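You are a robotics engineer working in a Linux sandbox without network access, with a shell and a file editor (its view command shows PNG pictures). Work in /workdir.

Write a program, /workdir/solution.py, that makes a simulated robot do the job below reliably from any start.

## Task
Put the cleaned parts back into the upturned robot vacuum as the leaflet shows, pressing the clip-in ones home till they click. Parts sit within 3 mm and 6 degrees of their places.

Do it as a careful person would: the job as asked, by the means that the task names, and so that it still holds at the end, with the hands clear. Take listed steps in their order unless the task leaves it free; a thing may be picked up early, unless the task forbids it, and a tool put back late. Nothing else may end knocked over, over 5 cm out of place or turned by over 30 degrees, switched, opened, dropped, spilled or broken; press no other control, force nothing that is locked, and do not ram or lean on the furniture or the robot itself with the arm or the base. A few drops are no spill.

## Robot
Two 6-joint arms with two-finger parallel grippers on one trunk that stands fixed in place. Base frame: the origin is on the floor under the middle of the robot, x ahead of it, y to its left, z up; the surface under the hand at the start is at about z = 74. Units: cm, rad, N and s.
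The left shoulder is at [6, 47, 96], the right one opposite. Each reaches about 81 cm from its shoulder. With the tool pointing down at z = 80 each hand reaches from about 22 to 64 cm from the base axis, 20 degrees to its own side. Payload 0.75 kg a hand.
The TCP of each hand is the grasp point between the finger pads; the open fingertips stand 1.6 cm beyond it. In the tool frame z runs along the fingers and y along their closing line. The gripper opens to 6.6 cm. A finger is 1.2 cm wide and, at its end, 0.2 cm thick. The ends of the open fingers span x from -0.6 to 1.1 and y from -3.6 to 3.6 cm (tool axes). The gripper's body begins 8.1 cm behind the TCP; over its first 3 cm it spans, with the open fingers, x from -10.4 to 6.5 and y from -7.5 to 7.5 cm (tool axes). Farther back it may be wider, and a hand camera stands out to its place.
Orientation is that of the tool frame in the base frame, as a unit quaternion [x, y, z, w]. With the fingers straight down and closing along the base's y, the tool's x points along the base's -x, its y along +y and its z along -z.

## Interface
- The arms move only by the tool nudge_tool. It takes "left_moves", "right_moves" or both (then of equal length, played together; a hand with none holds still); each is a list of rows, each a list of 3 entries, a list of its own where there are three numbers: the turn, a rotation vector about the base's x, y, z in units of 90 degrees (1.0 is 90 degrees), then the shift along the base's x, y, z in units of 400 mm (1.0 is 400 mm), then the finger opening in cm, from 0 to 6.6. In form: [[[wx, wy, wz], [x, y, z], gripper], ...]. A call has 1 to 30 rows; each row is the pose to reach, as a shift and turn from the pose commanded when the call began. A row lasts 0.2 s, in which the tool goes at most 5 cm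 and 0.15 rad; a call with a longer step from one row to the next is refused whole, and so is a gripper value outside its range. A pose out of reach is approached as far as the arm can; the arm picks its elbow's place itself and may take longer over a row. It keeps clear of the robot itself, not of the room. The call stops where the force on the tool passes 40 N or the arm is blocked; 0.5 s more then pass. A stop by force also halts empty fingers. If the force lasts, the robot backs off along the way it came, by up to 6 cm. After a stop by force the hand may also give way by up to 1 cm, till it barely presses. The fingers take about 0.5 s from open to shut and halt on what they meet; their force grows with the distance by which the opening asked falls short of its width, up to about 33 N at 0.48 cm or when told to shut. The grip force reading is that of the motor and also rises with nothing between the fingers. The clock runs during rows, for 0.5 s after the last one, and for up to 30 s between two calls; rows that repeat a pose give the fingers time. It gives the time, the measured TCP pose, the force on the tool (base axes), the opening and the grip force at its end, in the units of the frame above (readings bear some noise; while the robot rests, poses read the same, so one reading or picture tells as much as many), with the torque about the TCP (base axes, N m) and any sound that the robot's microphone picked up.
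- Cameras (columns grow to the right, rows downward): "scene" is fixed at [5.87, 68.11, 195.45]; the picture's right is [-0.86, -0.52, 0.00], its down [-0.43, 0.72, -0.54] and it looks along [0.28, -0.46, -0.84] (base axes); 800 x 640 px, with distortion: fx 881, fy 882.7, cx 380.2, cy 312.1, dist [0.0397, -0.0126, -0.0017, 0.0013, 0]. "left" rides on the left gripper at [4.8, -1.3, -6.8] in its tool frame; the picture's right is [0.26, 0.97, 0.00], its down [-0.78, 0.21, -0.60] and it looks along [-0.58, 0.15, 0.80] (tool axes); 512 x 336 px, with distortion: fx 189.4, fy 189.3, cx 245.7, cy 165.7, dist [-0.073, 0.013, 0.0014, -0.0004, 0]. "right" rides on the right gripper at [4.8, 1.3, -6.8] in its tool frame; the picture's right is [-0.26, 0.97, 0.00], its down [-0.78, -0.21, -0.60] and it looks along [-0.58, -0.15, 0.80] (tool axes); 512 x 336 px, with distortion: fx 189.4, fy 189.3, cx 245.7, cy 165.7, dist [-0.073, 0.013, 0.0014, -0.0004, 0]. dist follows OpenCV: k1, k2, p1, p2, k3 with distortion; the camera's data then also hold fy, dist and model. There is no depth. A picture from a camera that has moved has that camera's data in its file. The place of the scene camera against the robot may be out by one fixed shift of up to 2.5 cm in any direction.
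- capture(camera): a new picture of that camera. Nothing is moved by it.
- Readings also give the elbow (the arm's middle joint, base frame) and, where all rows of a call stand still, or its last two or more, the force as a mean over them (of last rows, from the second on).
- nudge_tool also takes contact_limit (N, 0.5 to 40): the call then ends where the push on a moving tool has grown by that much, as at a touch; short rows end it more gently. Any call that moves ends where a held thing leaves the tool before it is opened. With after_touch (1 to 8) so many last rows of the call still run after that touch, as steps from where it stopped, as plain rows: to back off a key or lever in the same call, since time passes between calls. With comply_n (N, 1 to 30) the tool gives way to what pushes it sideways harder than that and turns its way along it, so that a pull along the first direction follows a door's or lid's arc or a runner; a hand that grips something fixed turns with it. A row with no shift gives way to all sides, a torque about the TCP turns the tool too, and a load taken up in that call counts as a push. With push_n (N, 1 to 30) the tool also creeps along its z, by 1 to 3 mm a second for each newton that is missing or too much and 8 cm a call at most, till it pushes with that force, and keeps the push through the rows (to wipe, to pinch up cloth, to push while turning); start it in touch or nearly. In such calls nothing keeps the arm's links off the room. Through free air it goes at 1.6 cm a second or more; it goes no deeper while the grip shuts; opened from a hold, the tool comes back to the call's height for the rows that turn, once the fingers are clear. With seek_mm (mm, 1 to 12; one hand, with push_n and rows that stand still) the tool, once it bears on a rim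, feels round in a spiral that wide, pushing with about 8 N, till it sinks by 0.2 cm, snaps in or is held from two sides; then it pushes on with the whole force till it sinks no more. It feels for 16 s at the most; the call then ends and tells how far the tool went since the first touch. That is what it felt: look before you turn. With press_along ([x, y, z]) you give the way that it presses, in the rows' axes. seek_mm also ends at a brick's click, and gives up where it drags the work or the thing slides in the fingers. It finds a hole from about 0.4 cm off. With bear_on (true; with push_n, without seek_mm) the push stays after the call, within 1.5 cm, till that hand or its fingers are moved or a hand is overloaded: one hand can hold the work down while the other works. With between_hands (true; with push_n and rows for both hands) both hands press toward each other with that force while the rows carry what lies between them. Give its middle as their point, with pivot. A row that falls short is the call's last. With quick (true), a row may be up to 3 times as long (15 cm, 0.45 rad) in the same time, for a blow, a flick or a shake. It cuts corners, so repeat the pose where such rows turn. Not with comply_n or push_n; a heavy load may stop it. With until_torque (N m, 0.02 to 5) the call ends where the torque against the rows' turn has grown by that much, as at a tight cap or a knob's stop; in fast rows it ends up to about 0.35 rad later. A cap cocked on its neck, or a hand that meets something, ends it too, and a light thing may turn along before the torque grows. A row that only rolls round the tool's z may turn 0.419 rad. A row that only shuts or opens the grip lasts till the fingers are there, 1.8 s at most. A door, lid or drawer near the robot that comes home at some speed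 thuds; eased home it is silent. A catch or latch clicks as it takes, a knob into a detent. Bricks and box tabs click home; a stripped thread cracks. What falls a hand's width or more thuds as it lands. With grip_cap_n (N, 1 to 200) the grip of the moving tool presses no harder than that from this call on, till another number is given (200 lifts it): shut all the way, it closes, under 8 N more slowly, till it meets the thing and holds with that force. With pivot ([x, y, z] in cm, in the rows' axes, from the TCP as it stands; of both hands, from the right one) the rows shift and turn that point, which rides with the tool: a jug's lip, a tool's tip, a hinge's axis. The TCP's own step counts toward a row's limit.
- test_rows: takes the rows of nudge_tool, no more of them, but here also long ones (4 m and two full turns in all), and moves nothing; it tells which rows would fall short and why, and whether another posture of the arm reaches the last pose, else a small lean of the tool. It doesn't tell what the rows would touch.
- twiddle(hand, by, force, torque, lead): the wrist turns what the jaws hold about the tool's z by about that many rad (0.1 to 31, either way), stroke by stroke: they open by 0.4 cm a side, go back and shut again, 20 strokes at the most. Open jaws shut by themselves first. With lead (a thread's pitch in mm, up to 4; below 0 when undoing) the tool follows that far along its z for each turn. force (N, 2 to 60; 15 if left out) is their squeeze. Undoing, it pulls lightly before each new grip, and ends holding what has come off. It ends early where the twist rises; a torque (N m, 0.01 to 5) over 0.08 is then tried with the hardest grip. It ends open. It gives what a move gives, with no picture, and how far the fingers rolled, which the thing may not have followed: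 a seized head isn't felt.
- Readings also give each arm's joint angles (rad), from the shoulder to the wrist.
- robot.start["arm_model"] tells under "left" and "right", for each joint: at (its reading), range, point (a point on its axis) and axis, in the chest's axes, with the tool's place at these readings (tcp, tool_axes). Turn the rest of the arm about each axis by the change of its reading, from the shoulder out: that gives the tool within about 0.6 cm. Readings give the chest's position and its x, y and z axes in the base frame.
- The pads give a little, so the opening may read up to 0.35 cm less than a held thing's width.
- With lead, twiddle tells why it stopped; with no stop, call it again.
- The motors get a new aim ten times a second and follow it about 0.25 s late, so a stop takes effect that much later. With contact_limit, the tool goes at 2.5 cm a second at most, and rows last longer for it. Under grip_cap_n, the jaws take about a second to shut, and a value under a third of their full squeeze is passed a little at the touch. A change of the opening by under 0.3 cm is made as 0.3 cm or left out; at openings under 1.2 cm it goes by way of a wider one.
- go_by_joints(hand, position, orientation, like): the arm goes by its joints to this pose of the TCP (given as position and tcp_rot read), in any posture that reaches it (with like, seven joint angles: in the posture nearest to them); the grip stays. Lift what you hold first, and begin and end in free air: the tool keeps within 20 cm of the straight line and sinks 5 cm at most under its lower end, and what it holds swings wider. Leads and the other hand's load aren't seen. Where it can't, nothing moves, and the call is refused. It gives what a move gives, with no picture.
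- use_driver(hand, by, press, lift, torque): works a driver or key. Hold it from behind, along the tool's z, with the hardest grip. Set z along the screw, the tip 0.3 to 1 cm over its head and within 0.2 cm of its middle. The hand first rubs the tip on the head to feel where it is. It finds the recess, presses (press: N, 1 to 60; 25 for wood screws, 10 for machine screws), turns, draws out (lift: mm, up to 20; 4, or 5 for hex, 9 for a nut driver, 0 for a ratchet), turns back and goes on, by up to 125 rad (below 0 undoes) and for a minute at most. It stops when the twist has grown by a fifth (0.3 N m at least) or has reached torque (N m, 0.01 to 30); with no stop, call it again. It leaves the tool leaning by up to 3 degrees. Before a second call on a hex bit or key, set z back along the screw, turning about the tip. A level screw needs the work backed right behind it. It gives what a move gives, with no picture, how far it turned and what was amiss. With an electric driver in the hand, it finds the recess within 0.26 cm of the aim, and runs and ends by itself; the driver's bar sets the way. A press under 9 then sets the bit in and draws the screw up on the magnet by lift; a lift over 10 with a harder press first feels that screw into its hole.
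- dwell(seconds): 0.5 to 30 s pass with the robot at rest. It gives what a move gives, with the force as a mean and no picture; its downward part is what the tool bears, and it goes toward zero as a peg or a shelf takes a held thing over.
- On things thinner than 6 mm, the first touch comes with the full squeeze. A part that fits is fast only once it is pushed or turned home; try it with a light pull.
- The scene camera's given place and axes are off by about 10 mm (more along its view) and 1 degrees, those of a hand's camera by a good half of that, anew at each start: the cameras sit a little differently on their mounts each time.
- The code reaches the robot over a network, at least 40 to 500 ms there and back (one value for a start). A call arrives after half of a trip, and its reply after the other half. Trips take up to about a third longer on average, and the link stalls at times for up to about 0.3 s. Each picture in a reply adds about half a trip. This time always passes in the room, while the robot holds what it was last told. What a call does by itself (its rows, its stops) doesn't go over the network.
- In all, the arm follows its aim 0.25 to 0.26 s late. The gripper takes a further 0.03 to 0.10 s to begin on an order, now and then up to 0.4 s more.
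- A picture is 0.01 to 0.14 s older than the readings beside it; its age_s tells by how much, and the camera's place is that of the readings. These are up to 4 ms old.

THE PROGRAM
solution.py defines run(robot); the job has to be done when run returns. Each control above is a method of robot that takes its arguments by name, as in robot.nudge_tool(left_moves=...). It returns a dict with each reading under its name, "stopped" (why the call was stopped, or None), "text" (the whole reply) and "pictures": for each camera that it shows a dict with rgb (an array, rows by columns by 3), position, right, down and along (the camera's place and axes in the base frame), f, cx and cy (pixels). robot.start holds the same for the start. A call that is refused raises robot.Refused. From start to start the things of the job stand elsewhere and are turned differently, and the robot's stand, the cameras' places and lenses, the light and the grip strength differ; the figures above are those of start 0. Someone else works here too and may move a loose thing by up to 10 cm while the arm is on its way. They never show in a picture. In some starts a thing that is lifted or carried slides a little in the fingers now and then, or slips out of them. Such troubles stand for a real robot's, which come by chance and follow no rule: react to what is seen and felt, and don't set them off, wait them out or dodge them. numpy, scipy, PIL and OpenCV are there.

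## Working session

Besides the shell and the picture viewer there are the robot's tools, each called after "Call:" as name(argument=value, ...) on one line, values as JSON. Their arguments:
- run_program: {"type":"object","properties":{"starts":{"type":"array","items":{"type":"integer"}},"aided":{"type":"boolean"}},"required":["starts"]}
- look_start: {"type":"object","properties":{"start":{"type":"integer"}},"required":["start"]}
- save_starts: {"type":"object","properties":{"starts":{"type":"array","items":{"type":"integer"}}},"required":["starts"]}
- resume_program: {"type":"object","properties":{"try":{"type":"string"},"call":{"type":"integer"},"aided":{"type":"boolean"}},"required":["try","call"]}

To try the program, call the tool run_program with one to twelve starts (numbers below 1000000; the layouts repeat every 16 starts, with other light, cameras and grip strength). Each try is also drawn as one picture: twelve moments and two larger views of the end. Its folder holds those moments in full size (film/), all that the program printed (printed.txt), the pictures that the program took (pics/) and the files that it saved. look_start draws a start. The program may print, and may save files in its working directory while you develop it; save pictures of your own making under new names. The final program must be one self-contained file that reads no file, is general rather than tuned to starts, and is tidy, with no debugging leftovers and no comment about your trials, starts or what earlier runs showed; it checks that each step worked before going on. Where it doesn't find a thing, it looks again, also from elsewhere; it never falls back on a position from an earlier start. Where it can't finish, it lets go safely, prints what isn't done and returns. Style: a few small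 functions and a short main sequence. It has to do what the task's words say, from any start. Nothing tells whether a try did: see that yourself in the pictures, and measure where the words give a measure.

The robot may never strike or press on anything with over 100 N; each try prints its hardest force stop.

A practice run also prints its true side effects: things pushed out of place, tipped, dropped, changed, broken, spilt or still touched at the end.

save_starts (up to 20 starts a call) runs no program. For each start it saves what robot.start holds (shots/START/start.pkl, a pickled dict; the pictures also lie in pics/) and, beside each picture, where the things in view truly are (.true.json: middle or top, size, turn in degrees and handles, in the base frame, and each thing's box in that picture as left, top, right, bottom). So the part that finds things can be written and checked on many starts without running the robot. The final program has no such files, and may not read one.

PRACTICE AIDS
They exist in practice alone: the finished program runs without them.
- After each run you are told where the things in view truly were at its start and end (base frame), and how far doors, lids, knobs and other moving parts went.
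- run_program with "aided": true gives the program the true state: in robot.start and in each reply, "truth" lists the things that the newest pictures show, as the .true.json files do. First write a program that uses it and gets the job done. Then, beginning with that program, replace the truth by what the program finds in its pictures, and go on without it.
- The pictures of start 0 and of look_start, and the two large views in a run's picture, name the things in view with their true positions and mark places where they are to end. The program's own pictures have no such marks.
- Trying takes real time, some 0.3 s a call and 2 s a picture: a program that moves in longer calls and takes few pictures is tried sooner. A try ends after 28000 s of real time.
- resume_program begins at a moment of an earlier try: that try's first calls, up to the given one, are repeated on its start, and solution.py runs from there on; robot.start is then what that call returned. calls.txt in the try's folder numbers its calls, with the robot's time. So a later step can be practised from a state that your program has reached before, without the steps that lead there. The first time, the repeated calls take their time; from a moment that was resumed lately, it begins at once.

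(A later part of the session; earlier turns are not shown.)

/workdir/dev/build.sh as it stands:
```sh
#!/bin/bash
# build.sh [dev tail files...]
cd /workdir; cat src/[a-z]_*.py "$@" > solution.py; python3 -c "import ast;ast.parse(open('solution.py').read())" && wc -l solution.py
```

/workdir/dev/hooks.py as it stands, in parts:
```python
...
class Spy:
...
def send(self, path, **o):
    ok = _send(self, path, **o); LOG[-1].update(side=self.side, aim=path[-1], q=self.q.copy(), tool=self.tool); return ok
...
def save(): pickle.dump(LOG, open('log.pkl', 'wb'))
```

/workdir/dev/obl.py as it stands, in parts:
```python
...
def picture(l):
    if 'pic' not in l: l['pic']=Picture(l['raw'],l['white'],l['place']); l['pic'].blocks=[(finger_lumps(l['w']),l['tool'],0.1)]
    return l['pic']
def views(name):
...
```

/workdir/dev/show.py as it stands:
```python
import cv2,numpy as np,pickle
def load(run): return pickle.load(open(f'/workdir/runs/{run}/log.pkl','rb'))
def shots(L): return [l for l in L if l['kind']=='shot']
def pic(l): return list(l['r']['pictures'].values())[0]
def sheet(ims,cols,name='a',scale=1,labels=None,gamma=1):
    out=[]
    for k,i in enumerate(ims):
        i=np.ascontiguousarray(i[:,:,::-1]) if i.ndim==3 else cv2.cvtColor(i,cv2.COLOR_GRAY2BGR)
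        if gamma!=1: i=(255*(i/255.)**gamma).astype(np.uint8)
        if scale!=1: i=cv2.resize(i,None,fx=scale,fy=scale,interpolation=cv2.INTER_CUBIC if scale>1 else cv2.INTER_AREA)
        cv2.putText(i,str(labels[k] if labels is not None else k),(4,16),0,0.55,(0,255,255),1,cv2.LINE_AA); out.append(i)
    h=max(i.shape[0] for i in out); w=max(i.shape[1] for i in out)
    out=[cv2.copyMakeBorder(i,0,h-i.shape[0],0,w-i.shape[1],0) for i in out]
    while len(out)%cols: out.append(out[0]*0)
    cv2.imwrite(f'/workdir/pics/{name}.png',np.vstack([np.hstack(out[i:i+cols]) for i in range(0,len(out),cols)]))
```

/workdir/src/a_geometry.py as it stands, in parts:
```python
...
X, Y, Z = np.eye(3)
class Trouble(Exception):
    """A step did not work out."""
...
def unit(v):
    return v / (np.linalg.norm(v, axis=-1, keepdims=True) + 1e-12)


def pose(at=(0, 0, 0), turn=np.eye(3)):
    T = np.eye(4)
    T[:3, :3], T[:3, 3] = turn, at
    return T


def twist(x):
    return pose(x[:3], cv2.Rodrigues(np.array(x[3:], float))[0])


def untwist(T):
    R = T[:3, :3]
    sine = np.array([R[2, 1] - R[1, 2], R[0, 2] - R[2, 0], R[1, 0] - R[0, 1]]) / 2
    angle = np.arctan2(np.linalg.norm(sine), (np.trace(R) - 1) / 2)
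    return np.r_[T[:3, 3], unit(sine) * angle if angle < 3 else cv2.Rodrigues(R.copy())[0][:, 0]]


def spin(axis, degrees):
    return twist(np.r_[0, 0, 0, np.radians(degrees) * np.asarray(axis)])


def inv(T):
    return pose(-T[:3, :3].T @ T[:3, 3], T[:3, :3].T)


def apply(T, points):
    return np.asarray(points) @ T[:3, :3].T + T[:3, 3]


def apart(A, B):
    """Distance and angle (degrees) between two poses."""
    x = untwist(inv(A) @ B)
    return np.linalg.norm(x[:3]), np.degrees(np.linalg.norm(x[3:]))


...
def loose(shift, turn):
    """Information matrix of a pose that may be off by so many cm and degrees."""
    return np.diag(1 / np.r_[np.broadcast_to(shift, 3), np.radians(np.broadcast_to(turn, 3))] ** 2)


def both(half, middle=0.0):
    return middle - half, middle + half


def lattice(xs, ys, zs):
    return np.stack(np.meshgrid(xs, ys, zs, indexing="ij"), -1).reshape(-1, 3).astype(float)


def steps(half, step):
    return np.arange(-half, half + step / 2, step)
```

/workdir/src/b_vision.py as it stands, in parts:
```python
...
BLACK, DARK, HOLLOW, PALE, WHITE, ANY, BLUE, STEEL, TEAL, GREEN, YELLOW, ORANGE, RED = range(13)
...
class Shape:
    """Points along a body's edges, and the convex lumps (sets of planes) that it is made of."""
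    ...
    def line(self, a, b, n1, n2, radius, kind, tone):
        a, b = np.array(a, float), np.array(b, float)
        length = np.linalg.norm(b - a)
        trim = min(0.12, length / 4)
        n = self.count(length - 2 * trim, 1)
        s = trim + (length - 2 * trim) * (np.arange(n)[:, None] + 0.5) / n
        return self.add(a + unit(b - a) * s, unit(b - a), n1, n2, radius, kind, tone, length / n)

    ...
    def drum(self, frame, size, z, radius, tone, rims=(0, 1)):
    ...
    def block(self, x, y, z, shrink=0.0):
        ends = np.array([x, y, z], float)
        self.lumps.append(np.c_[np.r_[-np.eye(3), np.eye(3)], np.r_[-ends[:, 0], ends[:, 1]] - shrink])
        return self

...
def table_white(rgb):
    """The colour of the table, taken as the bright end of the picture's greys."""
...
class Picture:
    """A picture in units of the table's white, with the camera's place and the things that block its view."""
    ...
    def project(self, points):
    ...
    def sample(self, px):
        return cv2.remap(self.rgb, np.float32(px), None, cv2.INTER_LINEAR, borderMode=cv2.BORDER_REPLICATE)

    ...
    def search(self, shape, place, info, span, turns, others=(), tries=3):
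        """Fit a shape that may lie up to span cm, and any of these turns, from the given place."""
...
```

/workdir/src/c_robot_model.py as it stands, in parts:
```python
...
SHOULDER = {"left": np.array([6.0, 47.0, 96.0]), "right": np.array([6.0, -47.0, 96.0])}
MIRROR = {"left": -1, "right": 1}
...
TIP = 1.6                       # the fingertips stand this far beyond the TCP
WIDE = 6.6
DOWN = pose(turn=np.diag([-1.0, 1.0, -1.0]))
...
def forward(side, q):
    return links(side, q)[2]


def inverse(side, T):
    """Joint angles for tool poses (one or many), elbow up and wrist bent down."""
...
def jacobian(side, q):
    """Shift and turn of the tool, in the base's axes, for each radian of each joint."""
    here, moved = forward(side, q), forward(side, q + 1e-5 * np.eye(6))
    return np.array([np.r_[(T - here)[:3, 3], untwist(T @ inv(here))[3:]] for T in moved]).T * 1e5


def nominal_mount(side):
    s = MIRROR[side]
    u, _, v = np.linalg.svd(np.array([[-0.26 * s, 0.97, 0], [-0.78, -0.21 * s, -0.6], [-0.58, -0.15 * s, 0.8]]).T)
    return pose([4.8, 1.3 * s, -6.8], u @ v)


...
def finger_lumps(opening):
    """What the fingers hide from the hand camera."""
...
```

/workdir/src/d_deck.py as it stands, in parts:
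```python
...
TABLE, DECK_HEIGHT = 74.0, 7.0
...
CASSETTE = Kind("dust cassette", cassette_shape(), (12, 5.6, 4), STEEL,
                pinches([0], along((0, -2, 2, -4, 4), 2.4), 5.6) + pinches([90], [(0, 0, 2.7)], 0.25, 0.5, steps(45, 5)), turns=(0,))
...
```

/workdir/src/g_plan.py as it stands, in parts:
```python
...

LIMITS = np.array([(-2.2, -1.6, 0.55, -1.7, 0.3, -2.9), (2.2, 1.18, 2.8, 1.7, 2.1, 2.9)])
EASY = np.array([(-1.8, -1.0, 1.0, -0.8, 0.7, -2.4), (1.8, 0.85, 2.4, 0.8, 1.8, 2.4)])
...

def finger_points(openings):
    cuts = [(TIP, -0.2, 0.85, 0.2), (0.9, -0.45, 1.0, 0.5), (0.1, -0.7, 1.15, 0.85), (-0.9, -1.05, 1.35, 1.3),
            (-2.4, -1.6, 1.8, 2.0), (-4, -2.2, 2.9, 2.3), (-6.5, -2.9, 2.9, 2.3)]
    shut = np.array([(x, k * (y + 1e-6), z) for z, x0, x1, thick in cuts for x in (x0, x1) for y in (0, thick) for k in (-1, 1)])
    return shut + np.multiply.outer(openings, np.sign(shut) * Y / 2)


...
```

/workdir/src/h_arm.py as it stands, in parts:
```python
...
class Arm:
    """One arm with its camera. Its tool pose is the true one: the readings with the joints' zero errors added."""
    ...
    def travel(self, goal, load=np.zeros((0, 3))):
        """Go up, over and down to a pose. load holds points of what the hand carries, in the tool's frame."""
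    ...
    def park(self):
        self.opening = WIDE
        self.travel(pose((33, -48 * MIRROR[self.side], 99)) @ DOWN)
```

```bash
cd /workdir; cat > dev/exp2.py <<'E'
def run(robot):
    robot=Spy(robot); arms=[Arm(robot,s) for s in('left','right')]; L,R=arms
    rng=np.random.default_rng(0); out=[]
    try:
        R.park()
        for q in ([0.71,0.8,0.97,0.5,1.03,-1.07],):
            L.travel(forward('left',np.array(q)))
            def step(d,n,tag):
                a=L.aim.copy(); L.send([a+np.radians(d)*k/n for k in range(1,n+1)]+[a+np.radians(d)])
                out.append((tag,np.degrees(L.aim),np.degrees(np.array(L.reply['left_joint angles'])[[0,1,3,4,5,6]]),np.degrees(L.q),L.force))
            for j in (4,3,2,1,0):
                s=0.15 if j in (0,3,4) else 0.25
                for k in range(30): step(np.eye(6)[j]*s*(1 if k<15 else -1),1,'stair%d'%j)
            for n in (1,8):
                for j in (4,3):
                    for k in range(16): step(np.eye(6)[j]*rng.uniform(0.3,1.3)*(-1)**k,n,'rand%d_%d'%(j,n))
            pickle.dump(out,open('steps.pkl','wb'))
    finally: save()
E
dev/build.sh dev/hooks.py dev/exp2.py
```

```text
945 solution.py
```

Call:
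run_program(starts=[1], aided=true)

```text
start 1: the program ran to its end; ended at 301 s after 217 calls; force stops 0; side effects: none; picture: runs/008_start1/film.png
truly, at the start (base frame, cm): robot vacuum middle [46.2, -8.4, 77.9], turned -89.0 degrees; battery pack middle [41.3, 14.5, 75.0], turned -124.0 degrees; brush roller middle [28.1, -36.5, 75.4], turned 105.0 degrees; brush roller middle [34.8, -33.7, 75.4], turned -86.0 degrees; foam filter middle [35.3, -52.6, 74.6], turned 18.0 degrees; pleated filter middle [47.0, -52.6, 74.7], turned -41.0 degrees; battery cover middle [32.7, 38.8, 74.5], turned 10.0 degrees; drive wheel unit middle [42.0, 25.1, 75.6], turned -141.0 degrees; drive wheel unit middle [47.6, 38.8, 75.6], turned -31.0 degrees; swivel caster middle [32.8, 27.9, 75.7], turned -37.0 degrees; side brush middle [56.2, 17.3, 74.8], turned 81.0 degrees; side brush middle [56.1, 36.4, 74.8], turned 50.0 degrees; roller guard middle [43.9, -35.9, 75.2], turned -101.0 degrees; dust cassette middle [62.6, -32.1, 76.0], turned -157.0 degrees; cassette lid middle [57.5, -51.2, 74.5], turned 109.0 degrees; leaflet middle [74.0, 22.0, 87.3], turned -90.0 degrees
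truly, at the end (base frame, cm): robot vacuum middle [46.2, -8.4, 77.9], turned -89.0 degrees; battery pack middle [41.3, 14.5, 75.0], turned -124.0 degrees; brush roller middle [28.1, -36.5, 75.4], turned 105.0 degrees; brush roller middle [34.8, -33.7, 75.4], turned -86.0 degrees; foam filter middle [35.3, -52.6, 74.6], turned 18.0 degrees; pleated filter middle [47.0, -52.6, 74.7], turned -41.0 degrees; battery cover middle [32.7, 38.8, 74.5], turned 10.0 degrees; drive wheel unit middle [42.0, 25.1, 75.6], turned -141.0 degrees; drive wheel unit middle [47.6, 38.8, 75.6], turned -31.0 degrees; swivel caster middle [32.8, 27.9, 75.7], turned -37.0 degrees; side brush middle [56.2, 17.3, 74.8], turned 81.0 degrees; side brush middle [56.1, 36.4, 74.8], turned 50.0 degrees; roller guard middle [43.9, -35.9, 75.2], turned -101.0 degrees; dust cassette middle [62.6, -32.1, 76.0], turned -157.0 degrees; cassette lid middle [57.5, -51.2, 74.5], turned 109.0 degrees; leaflet middle [74.0, 22.0, 87.3], turned -90.0 degrees
```

```bash
cd /workdir/dev; cat > sv4.py <<'E'
import pickle,numpy as np,sys
import cv2
D=pickle.load(open(sys.argv[1],'rb'))
tags=list(dict.fromkeys(d[0] for d in D))
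W,H=420,300; ims=[]
cols=[(0,0,200),(0,150,0),(200,0,0),(0,140,200),(180,0,180),(120,120,0)]
for t in tags:
    d=[x for x in D if x[0]==t]; j=int(t[5] if t[0]=='s' else t[4]); a=np.array([x[1] for x in d]); q=np.array([x[2] for x in d])
    im=np.full((H,W,3),255,np.uint8); y=lambda v:int(H*0.75-v*50); X=lambda k:int(10+k*(W-20)/len(d))
    for v in np.arange(-1,5,0.5): cv2.line(im,(0,y(v)),(W,y(v)),(225,225,225))
    for k in range(len(d)-1):
        cv2.line(im,(X(k),y(a[k,j]-a[0,j])),(X(k+1),y(a[k+1,j]-a[0,j])),(0,0,0),1)
        for i in range(6): cv2.line(im,(X(k),y(q[k,i]-q[0,i])),(X(k+1),y(q[k+1,i]-q[0,i])),cols[i],2 if i==j else 1)
    cv2.putText(im,t,(5,15),0,0.5,(0,0,0)); ims.append(im)
while len(ims)%3: ims.append(ims[0]*0)
cv2.imwrite('/workdir/pics/a.png',np.vstack([np.hstack(ims[i:i+3]) for i in range(0,len(ims),3)]))
E
python3 sv4.py ../runs/008_start1/steps.pkl
```

```text
(no output)
```

View /workdir/pics/a.png

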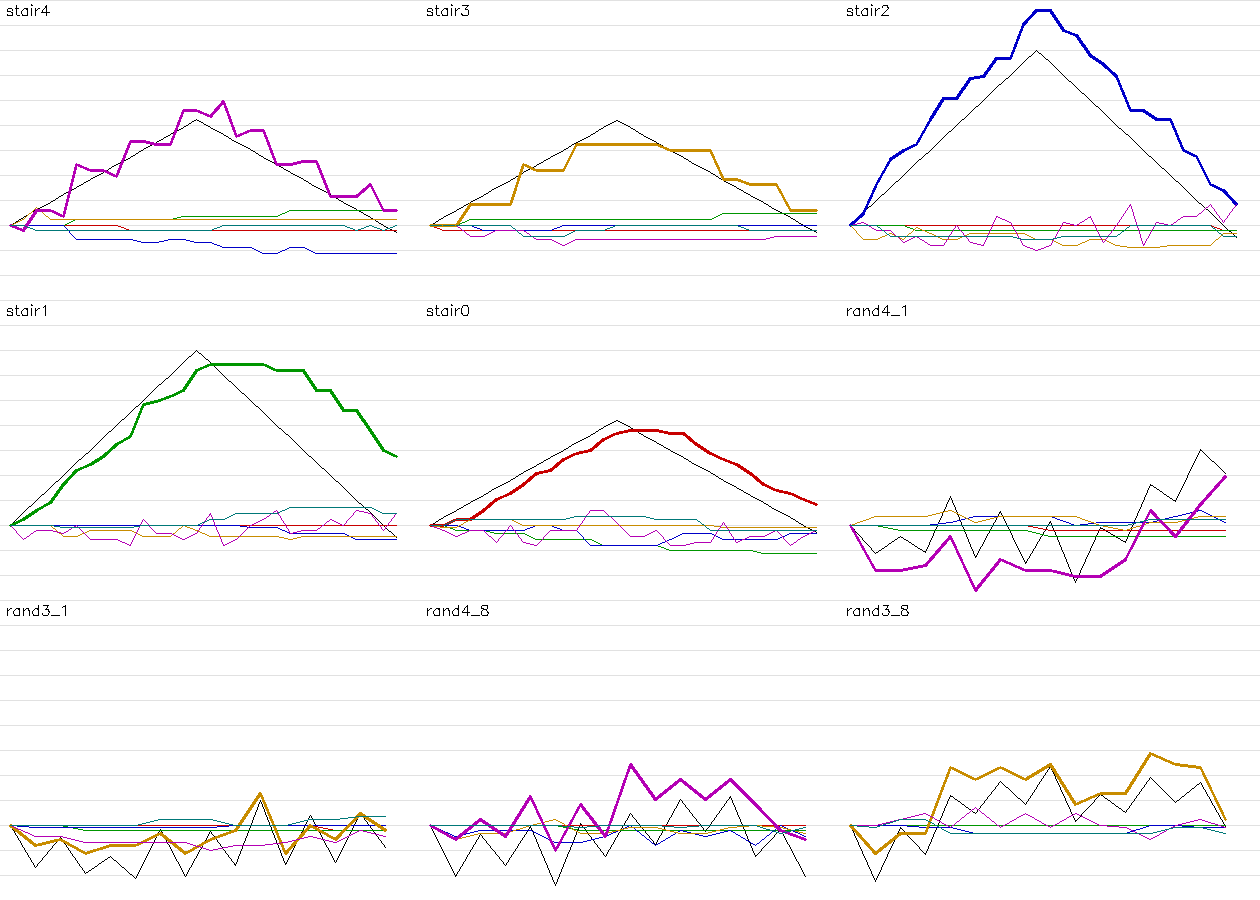

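```bash
cd /workdir/dev; cat > sv5.py <<'E'
from lib import *
L=[l for l in pickle.load(open('../runs/008_start1/log.pkl','rb')) if l.get('side')=='left']
D=pickle.load(open('../runs/008_start1/steps.pkl','rb')); L=L[-len(D):]
tau=np.array([(jacobian('left',l['q'])*np.array([.01]*3+[1]*3)[:,None]).T@np.r_[l['r']['left_ft_force'],l['r']['left_torque']] for l in L])
np.set_printoptions(precision=2,suppress=True,linewidth=220,formatter={'float':lambda x:'%5.2f'%x})
for t in ('stair4','stair3','stair2','stair1','stair0'):
    i=[k for k,d in enumerate(D) if d[0]==t]; j=int(t[5]); print(t)
    print(' lag',np.array([D[k][1][j]-D[k][2][j] for k in i])); print(' tau',tau[i,j])
    if j<3: print(' q4 ',np.array([D[k][2][4]-D[i[0]][2][4] for k in i])); print(' t4 ',tau[i,4])
    if j==4: print(' t2 ',tau[i,2]); print(' t1 ',tau[i,1])
E
python3 sv5.py
```

```text
stair4
 lag [-2.42 -2.15 -2.40 -2.25 -1.99 -2.87 -2.61 -2.46 -2.19 -2.73 -2.58 -2.37 -2.22 -2.76 -2.61 -2.64 -3.08 -2.54 -2.81 -2.96 -2.42 -2.57 -2.78 -2.93 -2.39 -2.54 -2.69 -3.07 -2.70 -2.85]
 tau [ 1.84  0.18  1.36  0.41 -0.44  2.23  0.65  0.49 -0.31  1.37  1.13 -0.84 -0.60  1.29  0.23  0.71  2.09 -0.42  1.12  0.89 -0.50 -0.49  0.98  0.66 -0.52 -0.09  0.06  1.74 -0.23  1.06]
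 t2  [ 2.10  0.15  1.56  0.33 -0.92  2.85  0.80 -0.08 -0.78  1.46  1.61 -1.36 -1.02  1.48  0.18  0.76  2.25 -0.72  1.31  0.90 -0.99 -1.25  1.24  0.60 -0.98 -0.36  0.01  1.85 -0.67  1.34]
 t1  [ 0.42  0.06  0.35 -0.17 -0.83  1.22  0.42 -1.03 -0.82  0.11  0.85 -1.00 -0.72  0.42 -0.07  0.13  0.27 -0.54  0.45 -0.08 -0.82 -1.41  0.45 -0.22 -0.77 -0.50 -0.15  0.21 -0.74  0.46]
stair3
 lag [-0.73 -0.58 -0.43 -0.68 -0.53 -0.38 -0.23 -0.88 -0.61 -0.46 -0.31 -0.68 -0.53 -0.38 -0.23 -0.38 -0.53 -0.68 -0.72 -0.87 -1.02 -1.17 -0.74 -0.89 -0.93 -1.08 -1.23 -0.86 -1.01 -1.16]
 tau [ 0.05 -0.15 -0.17  0.03  0.03 -0.02 -0.06  0.20 -0.01 -0.02 -0.00 -0.17 -0.07 -0.22 -0.13 -0.22 -0.20  0.10  0.14  0.08  0.14  0.19 -0.01  0.24 -0.18  0.06  0.15 -0.15  0.11  0.12]
stair2
 lag [ 2.21  2.23  1.91  1.64  1.72  1.85  1.59  1.44  1.69  1.54  1.73  1.64  1.89  1.45  1.41  1.16  1.31  1.18  1.33  1.25  1.23  1.67  1.42  1.34  1.09  1.47  1.33  1.66  1.52  1.56]
 tau [-0.22 -0.75 -1.28 -0.15 -1.95 -0.58 -1.13 -0.07  0.12 -0.30 -1.51  1.22 -0.38 -1.08 -1.87  0.48  1.89  1.12  2.15 -0.29  2.12  2.50 -0.78  1.94  1.43  2.01  2.22  2.27  0.70  2.43]
 q4  [ 0.00  0.06 -0.11 -0.11 -0.34 -0.23 -0.40 -0.40  0.00 -0.34 -0.40  0.17  0.06 -0.40 -0.52 -0.40  0.06  0.00  0.17 -0.34  0.00  0.40 -0.40  0.06  0.00  0.17  0.17  0.40  0.06  0.40]
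 t4  [-0.03 -0.58 -0.96 -0.28 -1.28 -0.62 -0.74 -0.17  0.04 -0.46 -1.16  0.87 -0.42 -0.90 -1.28  0.32  1.23  0.73  1.49 -0.18  1.36  1.69 -0.64  1.39  1.09  1.54  1.44  1.64  0.47  1.72]
stair1
 lag [-1.28 -1.14 -1.06 -0.99 -1.08 -1.12 -0.98 -0.90 -0.88 -0.80 -1.18 -0.99 -0.86 -0.72 -0.87 -1.24 -1.49 -1.74 -1.99 -2.24 -2.37 -2.62 -2.87 -2.72 -2.97 -2.82 -3.07 -2.92 -2.77 -2.90]
 tau [-0.11 -0.03 -0.27 -0.03 -0.06  0.20 -0.98 -0.20 -0.48 -1.15  0.87 -0.12 -0.74 -0.72 -0.66  0.98 -0.74 -0.15  1.03  1.81  1.62  0.70  0.64  0.49  1.53  1.36  2.32  1.66  0.27  1.08]
 q4  [ 0.00 -0.29 -0.11 -0.11 -0.17  0.00 -0.29 -0.29 -0.29 -0.40  0.11 -0.17 -0.17 -0.29 -0.17  0.23 -0.40 -0.29  0.00  0.11  0.29 -0.17 -0.11 -0.11  0.11  0.00  0.29  0.23 -0.11  0.23]
 t4  [ 0.60  0.36  1.11  0.95  0.95  1.90 -0.04  0.09  0.47  0.26  1.57  0.26  0.49  0.46  0.46  2.09 -0.51 -0.59  0.28  0.86  0.62 -1.30 -1.02 -1.46 -0.34 -0.74 -0.22 -0.72 -1.68 -0.44]
stair0
 lag [ 0.51  0.66  0.69  0.84  0.82  0.74  0.78  0.76  0.68  0.77  0.69  0.73  0.82  0.74  0.77  0.57  0.42  0.27  0.17  0.02  0.10  0.13  0.09  0.05  0.08  0.16  0.12  0.03 -0.01 -0.04]
 tau [-0.52 -0.67 -1.12 -0.92 -0.64 -0.80 -0.41 -0.36 -0.57 -0.39  0.20  0.01 -0.05  0.23 -0.71 -1.16 -0.60 -0.19 -0.89 -0.04 -0.41 -0.64  0.67  0.11 -0.06  0.39  0.28 -0.11  0.50 -0.03]
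 q4  [ 0.00 -0.11 -0.23 -0.11 -0.11 -0.34  0.00 -0.34 -0.40 -0.11 -0.11 -0.11  0.29  0.29  0.06 -0.23 -0.23 -0.11 -0.40 -0.40 -0.34 -0.34  0.06 -0.34 -0.23 -0.23 -0.11 -0.40 -0.23 -0.11]
 t4  [-0.73 -0.80 -1.27 -0.56 -1.39 -1.13 -0.20 -1.40 -1.65 -0.22  0.04 -0.07  0.65  0.15 -0.72 -1.91 -1.64 -0.99 -1.99 -0.74 -1.06 -0.71  0.95 -1.24  0.11 -0.42 -0.30 -1.91 -0.40 -0.28]
```

```bash
cd /workdir; cat > dev/exp3.py <<'E'
def run(robot):
    robot=Spy(robot); arms=[Arm(robot,s) for s in('left','right')]; L,R=arms
    out=[]
    try:
        R.park()
        L.travel(forward('left',np.array([0.71,0.7,1.1,0.4,1.03,-1.07])))
        for k in range(6):
            for i in range(36):
                x=np.eye(6)[k]*(0.06/40 if k<3 else 0.1/90)
                r=robot.nudge_tool(left_moves=[[list(x[3:]),list(x[:3]),6.6]])
                out.append((k,np.array(r['left_position']),np.array(r['left_tcp_rot']),np.degrees(np.array(r['left_joint angles'])[[0,1,3,4,5,6]]),r['left_ft_force']))
        pickle.dump(out,open('steps.pkl','wb'))
    finally: save()
E
dev/build.sh dev/hooks.py dev/exp3.py
```

```text
940 solution.py
```

Call:
run_program(starts=[1], aided=true)

```text
start 1: the program ran to its end; ended at 216 s after 219 calls; force stops 0; side effects: none; picture: runs/009_start1/film.png
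truly, at the start (base frame, cm): robot vacuum middle [46.2, -8.4, 77.9], turned -89.0 degrees; battery pack middle [41.3, 14.5, 75.0], turned -124.0 degrees; brush roller middle [28.1, -36.5, 75.4], turned 105.0 degrees; brush roller middle [34.8, -33.7, 75.4], turned -86.0 degrees; foam filter middle [35.3, -52.6, 74.6], turned 18.0 degrees; pleated filter middle [47.0, -52.6, 74.7], turned -41.0 degrees; battery cover middle [32.7, 38.8, 74.5], turned 10.0 degrees; drive wheel unit middle [42.0, 25.1, 75.6], turned -141.0 degrees; drive wheel unit middle [47.6, 38.8, 75.6], turned -31.0 degrees; swivel caster middle [32.8, 27.9, 75.7], turned -37.0 degrees; side brush middle [56.2, 17.3, 74.8], turned 81.0 degrees; side brush middle [56.1, 36.4, 74.8], turned 50.0 degrees; roller guard middle [43.9, -35.9, 75.2], turned -101.0 degrees; dust cassette middle [62.6, -32.1, 76.0], turned -157.0 degrees; cassette lid middle [57.5, -51.2, 74.5], turned 109.0 degrees; leaflet middle [74.0, 22.0, 87.3], turned -90.0 degrees
truly, at the end (base frame, cm): robot vacuum middle [46.2, -8.4, 77.9], turned -89.0 degrees; battery pack middle [41.3, 14.5, 75.0], turned -124.0 degrees; brush roller middle [28.1, -36.5, 75.4], turned 105.0 degrees; brush roller middle [34.8, -33.7, 75.4], turned -86.0 degrees; foam filter middle [35.3, -52.6, 74.6], turned 18.0 degrees; pleated filter middle [47.0, -52.6, 74.7], turned -41.0 degrees; battery cover middle [32.7, 38.8, 74.5], turned 10.0 degrees; drive wheel unit middle [42.0, 25.1, 75.6], turned -141.0 degrees; drive wheel unit middle [47.6, 38.8, 75.6], turned -31.0 degrees; swivel caster middle [32.8, 27.9, 75.7], turned -37.0 degrees; side brush middle [56.2, 17.3, 74.8], turned 81.0 degrees; side brush middle [56.1, 36.4, 74.8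], turned 50.0 degrees; roller guard middle [43.9, -35.9, 75.2], turned -101.0 degrees; dust cassette middle [62.6, -32.1, 76.0], turned -157.0 degrees; cassette lid middle [57.5, -51.2, 74.5], turned 109.0 degrees; leaflet middle [74.0, 22.0, 87.3], turned -90.0 degrees
```

```bash
cd /workdir/dev; cat > sv6.py <<'E'
from lib import *
D=pickle.load(open(sys.argv[1],'rb'))
W,H=440,330; ims=[]
cols=[(0,0,200),(0,150,0),(200,0,0),(0,140,200),(180,0,180),(120,120,0)]
for mode in (0,1):
  for t in range(6):
    d=[x for x in D if x[0]==t]; 
    if mode: v=np.array([x[3]-d[0][3] for x in d])*0.6+1
    else: v=np.array([np.r_[(x[1]-d[0][1])/0.6,np.degrees((Rotation.from_quat(x[2])*Rotation.from_quat(d[0][2]).inv()).as_rotvec())] for x in d])
    im=np.full((H,W,3),255,np.uint8); y=lambda v:int(H*0.75-v*60); X=lambda k:int(10+k*(W-20)/len(d))
    for u in np.arange(-1,5,0.5): cv2.line(im,(0,y(u)),(W,y(u)),(225,225,225))
    if not mode: cv2.line(im,(X(0),y(0)),(X(35),y(3.5)),(0,0,0))
    for k in range(len(d)-1):
        for i in range(6): cv2.line(im,(X(k),y(v[k,i])),(X(k+1),y(v[k+1,i])),cols[i],2 if i==t and not mode else 1)
    cv2.putText(im,'%s %d'%('joints' if mode else 'pose',t),(5,15),0,0.5,(0,0,0)); ims.append(im)
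cv2.imwrite('/workdir/pics/a.png',np.vstack([np.hstack(ims[i:i+3]) for i in range(0,len(ims),3)]))
E
python3 sv6.py ../runs/009_start1/steps.pkl
```

```text
(no output)
```

View /workdir/pics/a.png

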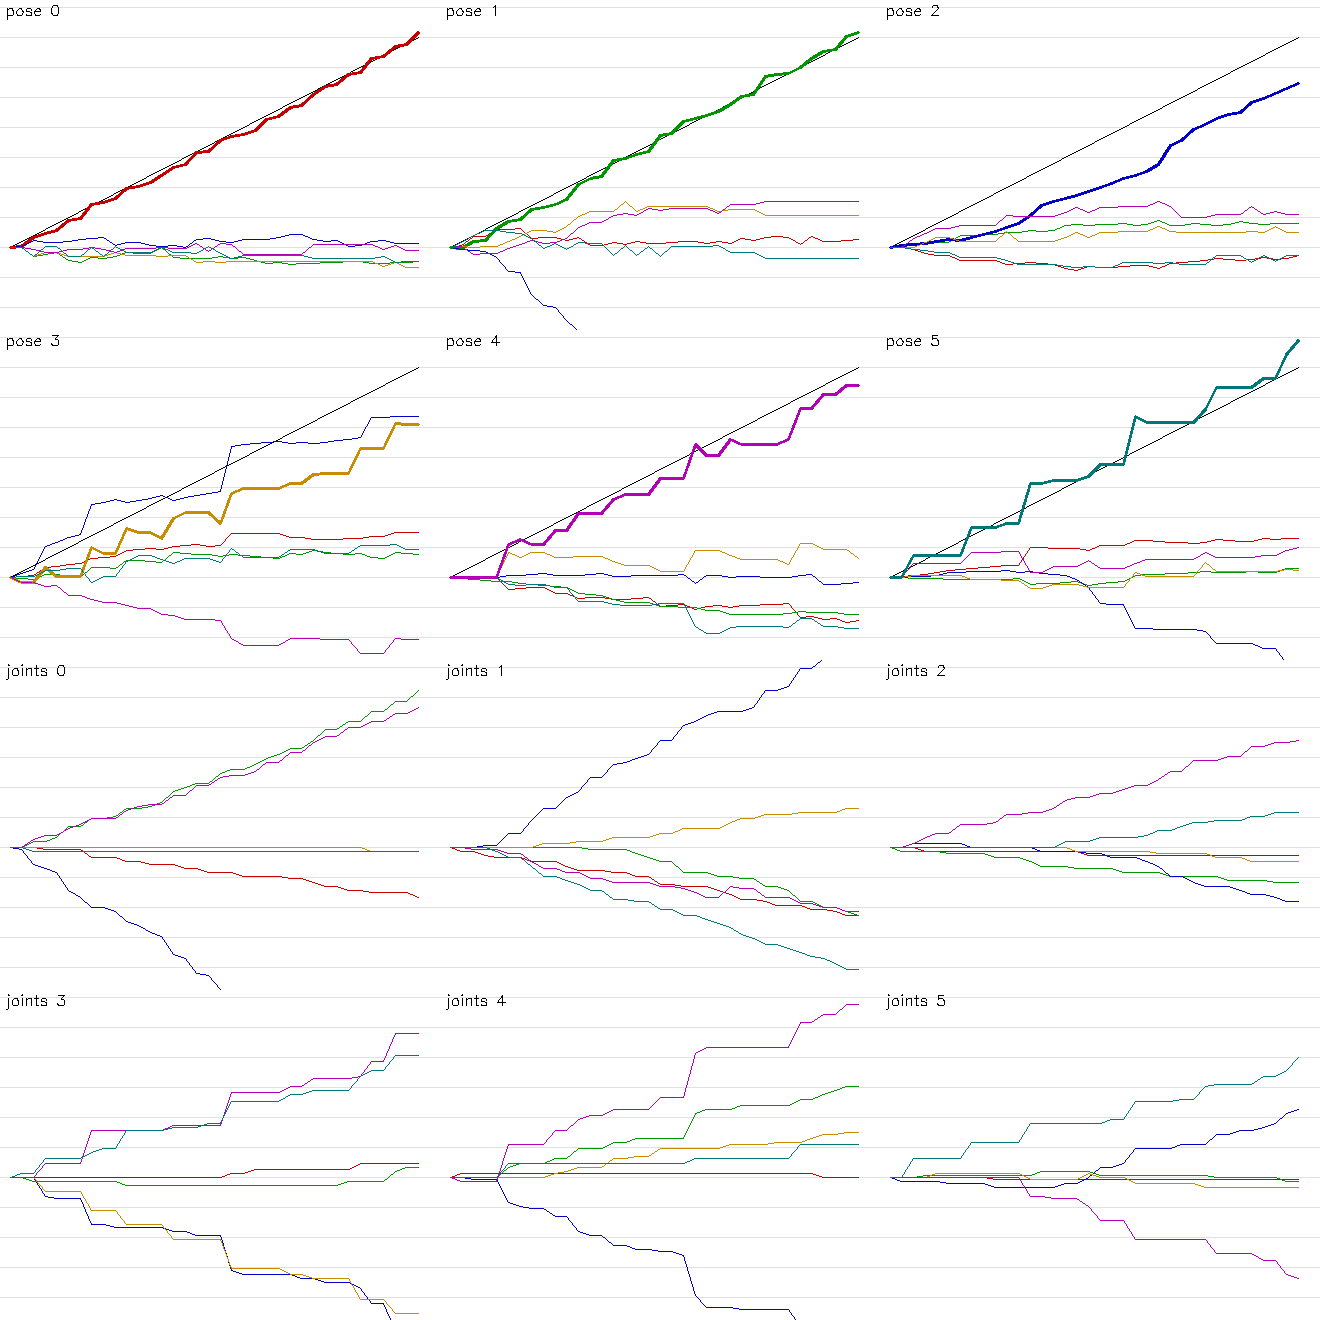

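```bash
cd /workdir
cd dev; cat fitparts.py | head -30; cat obl.py | head -30
```

```text
from obl import *
CNT=None
_count=Shape.count
def _c(self,length,least):
    n=_count(self,length,least)
    if CNT is None: return n
    CNT['i']+=1; return CNT.setdefault(CNT['i'],n)
Shape.count=_c
def bundle(make,P,free,V,iters=9,sig=0.3,reaches=(4,3,2),minq=0.35):
    global CNT
    P0=dict(P); n=len(free)
    for it in range(iters):
        A=np.eye(n)/sig**2; b=-np.array([P[k]-P0[k] for k in free])/sig**2; cache={}; qs=[]
        for v in V:
            key=v.get('arg')
            if key not in cache:
                CNT={'i':0}; S=[make(P,key)]
                for k in free: CNT['i']=0; S.append(make(dict(P,**{k:P[k]+0.001}),key))
                CNT=None; cache[key]=S
            S=cache[key]; p=picture(v['l'])
            f=p.fit(S[0],v['T0'],v['info'],v.get('others',()),reaches,v['T']); v['T'],v['q'],v['S']=f.place,f.quality,S[0]
            if f.quality<minq: continue
            qs.append(f.quality)
            T,o=p.seen_from_camera(f.place,v.get('others',())); fo=p.probe(S[0],T,o,3); where,w=nearest_edges(fo,np.zeros(len(fo['px'])),1.3)
            def px(s):
                s.lumps,l=[],s.lumps; at=s.outline(T)[1]; s.lumps=l
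                return (p.project(apply(T,at[fo['seen']]))*fo['normal']).sum(1)
            base=px(S[0]); D=np.stack([(px(s)-base)/0.001 for s in S[1:]],1); D[np.abs(D)>500]=0
            w=2*w; J=fo['J']; B=(J.T*w)@D; H=np.linalg.inv((J.T*w)@J+v['info']); off=untwist(inv(v['T0'])@f.place)
            A+=(D.T*w)@D-B.T@H@B; b+=(D.T*w)@where-B.T@H@((J.T*w)@where-v['info']@off)
from lib import *
FR=pickle.load(open('frames.pkl','rb'))
def picture(l):
    if 'pic' not in l: l['pic']=Picture(l['raw'],l['white'],l['place']); l['pic'].blocks=[(finger_lumps(l['w']),l['tool'],0.1)]
    return l['pic']
def views(name):
    out=[]
    for i,l in enumerate(FR):
        for t in l['truth']:
            if t['name']==name:
                p=picture(l); c=np.array(t['centre']); cam=apply(inv(p.place),c[None]); px=p.project(cam)
                if cam[0,2]<3 or not p.inside(px,20)[0]: continue
                to=inv(l['tool'])
                if p.blocks[0][0].hides(apply(to,p.place[:3,3]),apply(to,c[None]),0.3)[0]: continue
                d=p.place[:3,3]-c; out.append(dict(l=l,t=t,i=i,px=px[0],z=cam[0,2],dist=np.linalg.norm(d),el=np.degrees(np.arcsin(d[2]/np.linalg.norm(d)))))
    return out
if __name__=='__main__':
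    ims=[];lab=[]
    for nm in sys.argv[1:]:
        V=sorted([v for v in views(nm) if v['el']<50],key=lambda v:v['z'])[:4]
        for v in V:
            h=(max(v['t']['size'])*0.6+0.5)*189/v['z']; s=375/(2*h); M=np.array([[s,0,187-s*v['px'][0]],[0,s,125-s*v['px'][1]]])
            ims.append(cv2.warpAffine(v['l']['raw']['rgb'],M,(375,250),flags=cv2.INTER_CUBIC)[::-1,::-1]); lab.append('%d el%d'%(v['i'],v['el']))
        for k in range(4-len(V)): ims.append(np.zeros((250,375,3),np.uint8)); lab.append('')
    sheet(ims,4,labels=lab,gamma=0.7)
```

```bash
cd /workdir/dev; cat > cas.py <<'E'
from obl import *
V=sorted([v for v in views('dust cassette') if v['el']>55],key=lambda v:v['z'])[:12]
ims=[];lab=[]
for v in V:
    p=picture(v['l']); t=v['t']; T=pose(t['centre'][:2]+[74.])@spin(Z,t['yaw'])
    f=p.search(CASSETTE.shape,T,loose((1,1,.2),(1,1,4)),0.6,[0]); T=f.place
    g=lattice(np.arange(-3.5,3.5,0.04)[::-1],np.arange(-7,7,0.04),[0.25]); g=g[:,[1,0,2]]
    px=p.project(apply(inv(p.place)@T,g)).reshape(175,350,2)
    ims.append((255*np.clip(p.sample(px)*0.9,0,1)**0.6).astype(np.uint8)); lab.append('%d el%d d%d q%.2f'%(v['i'],v['el'],v['dist'],f.quality))
sheet(ims,4,labels=lab)
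E
python3 cas.py
```

```text
(no output)
```

View /workdir/pics/a.png

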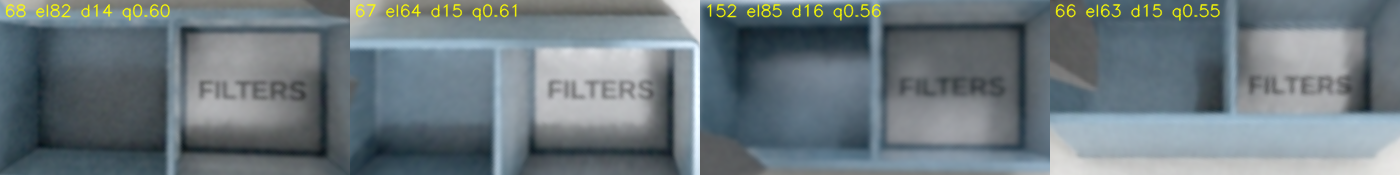

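```bash
cd /workdir; cat > src/h_arm.py <<'E'


# ---------------------------------------------------------------- moving an arm

PLAY = np.radians([0.33, 0.7, 0.5, 0.2, 0.12, 0.2])     # friction lets a joint trail its command by about this much
STIFFNESS = np.array([75, 650, 480, 18, 60, 18]) * 100.0  # N cm for each radian
CRUISE = 87.5                                           # what a hand carries travels above this height
NOISE = np.random.default_rng(0).normal(size=(1500, 3))


def raised(T, height):
    return pose(height * Z) @ T


class Arm:
    """One arm with its camera. Its tool pose is the true one: the readings with the joints' zero errors added."""

    def __init__(self, robot, side):
        self.robot, self.side, self.opening, self.clicks, self.parked = robot, side, WIDE, 0, False
        self.zero, self.mount = np.zeros(6), nominal_mount(side)
        self.play, self.slack, self.way = PLAY.copy(), np.zeros(6), np.zeros(6)
        self.whites = [table_white(robot.start["pictures"][side]["rgb"])]
        self.read(robot.start)

    @property
    def tool(self):
        return forward(self.side, self.q + self.zero)

    @property
    def aim(self):
        """The joint angles that are being commanded."""
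        return self.q + self.slack

    def read(self, reply):
        turn = forward(self.side, np.delete(reply[self.side + "_joint angles"], 2))[:3, :3]
        self.q = inverse(self.side, pose(reply[self.side + "_position"], turn))
        self.width, self.force = reply[self.side + "_gripper_width"], np.array(reply[self.side + "_ft_force"])

    def rows(self, begin, poses):
        return [[list(untwist(T @ inv(begin))[3:] / (np.pi / 2)), list((T - begin)[:3, 3] / 40), float(self.opening)] for T in poses]

    def send(self, poses, **options):
        """Command these poses, one a row. Tells whether all rows were run."""
        before, begin = self.q, forward(self.side, self.aim)
        poses, self.parked = [begin, *poses], False
        for first in range(0, len(poses) - 1, 20):
            reply = self.robot.nudge_tool(**{self.side + "_moves": self.rows(poses[first], poses[first + 1:first + 21])}, **options)
            self.read(reply)
            self.clicks += "click" in reply["text"]
            if reply["stopped"] or any("out of reach" in key for key in reply):
                self.slack = np.zeros(6)
                return False
        commands = inverse(self.side, np.array([begin, begin, *poses]))
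        self.learn(self.q - before, commands[-1] - self.q, commands[-1] - commands[-4])
        return True

    def learn(self, moved, slack, last):
        """Keep track of where each joint's command lies within its play."""
        sure = np.abs(moved) > np.radians(0.15)
        way = np.sign(np.where(np.abs(moved).max() > 0.06, last, moved))
        turned = sure & (way == -self.way) & (np.abs(moved).max() < 0.03)
        self.play = np.clip(self.play + turned * 0.25 * (slack * way - self.play), 0.5 * PLAY, 1.5 * PLAY)
        stuck = np.abs(slack) > self.play + np.radians(0.08)
        self.slack = np.where(sure, way * self.play, np.clip(slack, -self.play, self.play) - stuck * np.sign(slack) * np.radians(0.06))
        self.way = np.where(sure, way, self.way)

    def follow(self, stops, pace=3.0, **options):
        """Go through these true joint angles, taking up each joint's play where it starts or turns back."""
        here, slack, path = self.q + self.zero, self.slack, [self.aim]
        for stop in stops:
            slack = np.where(np.abs(stop - here) > np.radians(0.05), np.sign(stop - here) * self.play, slack)
            begin, end, here = path[-1], stop - self.zero + slack, stop
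            poses = forward(self.side, np.linspace(begin, end, 9))
            far, turn = np.max([apart(a, b) for a, b in zip(poses, poses[1:])], axis=0) * 8
            path += list(np.linspace(begin, end, 1 + int(np.ceil(max(far / pace, turn / (2.4 * pace), 1e-6))))[1:])
        return self.send(forward(self.side, np.array(path[1:] + path[-1:])), **options)

    def slide(self, goal, pace=2.0, **options):
        """Go to a pose nearby in a straight line."""
        begin = self.tool
        n = 1 + int(apart(begin, goal)[0] / pace)
        return self.follow([inverse(self.side, begin @ twist(untwist(inv(begin) @ goal) * k / n)) for k in range(1, n + 1)], pace, **options)

    def travel(self, goal, load=np.zeros((0, 3))):
        """Go up, over and down to a pose. load holds points of what the hand carries, in the tool's frame."""
        points = np.r_[finger_points(self.opening), BODY, load]

        def lifted(T):
            return raised(T, max(0, CRUISE - apply(T, points)[:, 2].min()))

        def upward(T):
            return [raised(T, h) for h in np.linspace(0, (lifted(T) - T)[2, 3], 5)]

        begin = self.tool
        if apart(begin, goal)[0] < 4 and apart(begin, goal)[1] < 12:
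            return self.slide(goal)
        ends = inverse(self.side, np.array([lifted(begin), lifted(goal)]))
        over = [lifted(T) for T in forward(self.side, np.linspace(*ends, 2 + int(np.abs(ends[1] - ends[0]).max() / 0.22)))]
        poses = upward(begin)[1:] + over[1:-1] + upward(goal)[::-1]
        poses = [T for T, last in zip(poses, [begin] + poses) if apart(T, last)[0] + apart(T, last)[1] > 0.01]
        if not self.follow(inverse(self.side, np.array(poses))):
            raise Trouble(f"the {self.side} arm was stopped on its way")

    def shift(self, by, rows=1, **options):
        """Shift the commanded pose without turning it."""
        begin = forward(self.side, self.aim)
        return self.send([pose(np.multiply(by, min(1, (k + 1) / rows))) @ begin for k in range(rows + 1)], **options)

    def command_for(self, move, point, scale):
        """The commanded shift that, given the joints' play, moves a point of the tool by so much."""
        J = jacobian(self.side, self.q + self.zero)
        joints = np.linalg.inv(J)[:, :3]
        J = (J[:3] + np.cross(J[3:].T, self.tool[:3, :3] @ point).T) / scale[:, None]
        best = np.asarray(move)
        for spread in (0.5, 0.2, 0.06, 0.02):
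            tries = np.r_[[best], best + spread * NOISE]
            pull = self.slack + tries @ joints.T
            slack = np.clip(pull, -self.play, self.play)
            doubt = 0.12 * (slack - self.slack) * (np.abs(slack) > 0.7 * self.play)
            cost = (((pull - slack) @ J.T - move / scale) ** 2).sum(1) + doubt ** 2 @ (J ** 2).sum(0) + ((tries - move) ** 2).sum(1)
            best = tries[cost.argmin()]
        return best

    def align(self, goal, tilt=1.2, turn=0.5):
        """Go to a pose nearby until the tool's attitude is right. Commanded turns are coarse, so this may take a few goes."""
        for _ in range(5):
            off = np.degrees(untwist(goal @ inv(self.tool))[3:])
            if np.hypot(*off[:2]) < tilt and abs(off[2]) < turn:
                break
            self.slide(goal)

    def settle(self, goal, point=TIP * Z, side=0.05, height=0.12, tries=8):
        """Bring a point of the tool's frame to its place by plain shifts, which the arm makes finely."""
        scale = np.array([side, side, height])
        for _ in range(tries):
            off = apply(goal, point) - apply(self.tool, point)
            if np.all(np.abs(off) < scale):
                return True
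            if not self.shift(self.command_for(off, point, scale), 1 + int(np.linalg.norm(off) / 0.7)):
                break
        return False

    def grip(self, opening, rows=4, **options):
        self.opening = opening
        self.shift(np.zeros(3), rows - 1, **options)

    def look(self):
        data = self.robot.capture(camera=self.side)["pictures"][self.side]
        self.whites.append(table_white(data["rgb"]))
        picture = Picture(data, np.percentile(self.whites[:25], 65, axis=0), self.tool @ self.mount)
        picture.blocks = [(finger_lumps(self.width), self.tool, 0.1)]
        return picture

    def facing(self, target, distance, roll=0, pitch=0, turn=0):
        """The tool pose that shows the target above the fingers, leaning against the arm's own plane."""
        way = np.asarray(target) - SHOULDER[self.side]
        T = spin(Z, np.degrees(np.arctan2(way[1], way[0]))) @ spin(X, roll) @ spin(Y, -pitch) @ DOWN @ spin(Z, turn)
        return pose(target - apply(T @ self.mount, distance * unit(np.array([0, -0.4, 1])))) @ T

    def park(self):
        if not self.parked:
            self.travel(pose((33, -48 * MIRROR[self.side], 99)) @ DOWN)
        self.parked = True
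E
python3 - <<'E'
import re
p='/workdir/src/g_plan.py'; s=open(p).read()
a=s.index('LIMITS ='); b=s.index('def finger_points')
s=s[:a]+'''LIMITS = np.array([(-2.2, -1.6, 0.55, -1.7, 0.3, -2.9), (2.2, 1.18, 2.7, 1.7, 2.1, 2.9)])
EASY = np.array([(-1.8, -1.0, 1.0, -0.8, 0.7, -2.4), (1.8, 0.85, 2.4, 0.8, 1.8, 2.4)])
STAND = Shape().block((-40, 17.7), both(70), (60, 82.4))
for shoulder in SHOULDER.values():
    STAND.drum(pose(shoulder), 9.5, (-20, 0), 0, ANY)
HULL = Shape().drum(pose(), 16.2, (-DECK_HEIGHT, 0.05), 0, ANY)
BODY = np.r_[lattice((-0.5, 3.3), np.linspace(-7.4, 7.4, 5), (-8, -11)), lattice((-8.3, -4.5), (-3.3, 0, 3.3), (-8.3, -11)),
             lattice((-10.4,), (-3, 0, 3), (-11, -14)), lattice((6.4,), (-3, 0, 3), (-7.5, -9)), lattice((4.8,), (-3, 0, 3), (-6.2,)),
             lattice((-4, 4), (-4, 4), (-15, -20))]


'''+s[b:]
open(p,'w').write(s)
E
cd dev; python3 - <<'E'
from lib import *
L=pickle.load(open('../runs/007_start1/log.pkl','rb'))
for l in L:
    if l['n'] in (361,362,363,368,381,382,398,401):
        r=l['r']; J=jacobian('right',l['q']); print(l['n'],'tau',(J[:3].T@np.array(r['right_ft_force'])/100+J[3:].T@np.array(r['right_torque'])).round(2),'lag',np.degrees(l['aim']-l['q']).round(2),l['q'].round(2))
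E
```

```text
361 tau [-0.34 -1.57 -0.84 -0.13 -0.02 -0.03] lag [ 0.75  0.87 -0.5  -1.77 -0.2   2.18] [ 0.78  0.49  1.71 -0.05  0.75 -0.03]
362 tau [-0.01 -7.82 -2.46 -0.08  1.05 -0.04] lag [ 0.81  2.1  -0.45 -2.04 -1.06  2.55] [ 0.78  0.48  1.71 -0.05  0.74 -0.03]
363 tau [ -0.11 -12.23  -4.17  -0.16   1.19  -0.06] lag [ 0.79  3.18 -0.22 -1.91 -1.08  2.39] [ 0.78  0.48  1.71 -0.06  0.71 -0.02]
368 tau [ -0.42 -13.47  -4.61  -0.19   1.36  -0.02] lag [-0.01  0.21 -0.01  0.15  2.06 -0.18] [ 0.77  0.48  1.72 -0.04  0.72 -0.03]
381 tau [ 0.18 -5.55 -1.11 -0.09  0.25 -0.09] lag [ -0.03  -1.49  -0.21 -13.41  -0.57  13.96] [ 0.59  0.55  1.88  3.01  0.02 -3.09]
382 tau [-0.15 -9.78 -1.96 -0.22  0.59 -0.24] lag [  -0.2    -0.61   -0.01  355.38   -0.89 -354.75] [ 0.59  0.56  1.88 -3.14  0.05  3.06]
398 tau [ 0.15 -7.15 -7.17 -0.06 -2.34 -0.03] lag [-0.07 -0.04  1.94 -0.02  0.75 -0.04] [ 0.86  0.58  1.53 -0.05  0.98 -0.01]
401 tau [-0.96 -7.22 -7.74 -0.49 -2.5  -0.01] lag [-0.16  0.08  1.81  0.25  0.91 -0.29] [ 0.86  0.49  1.69 -0.06  0.91 -0.  ]
```

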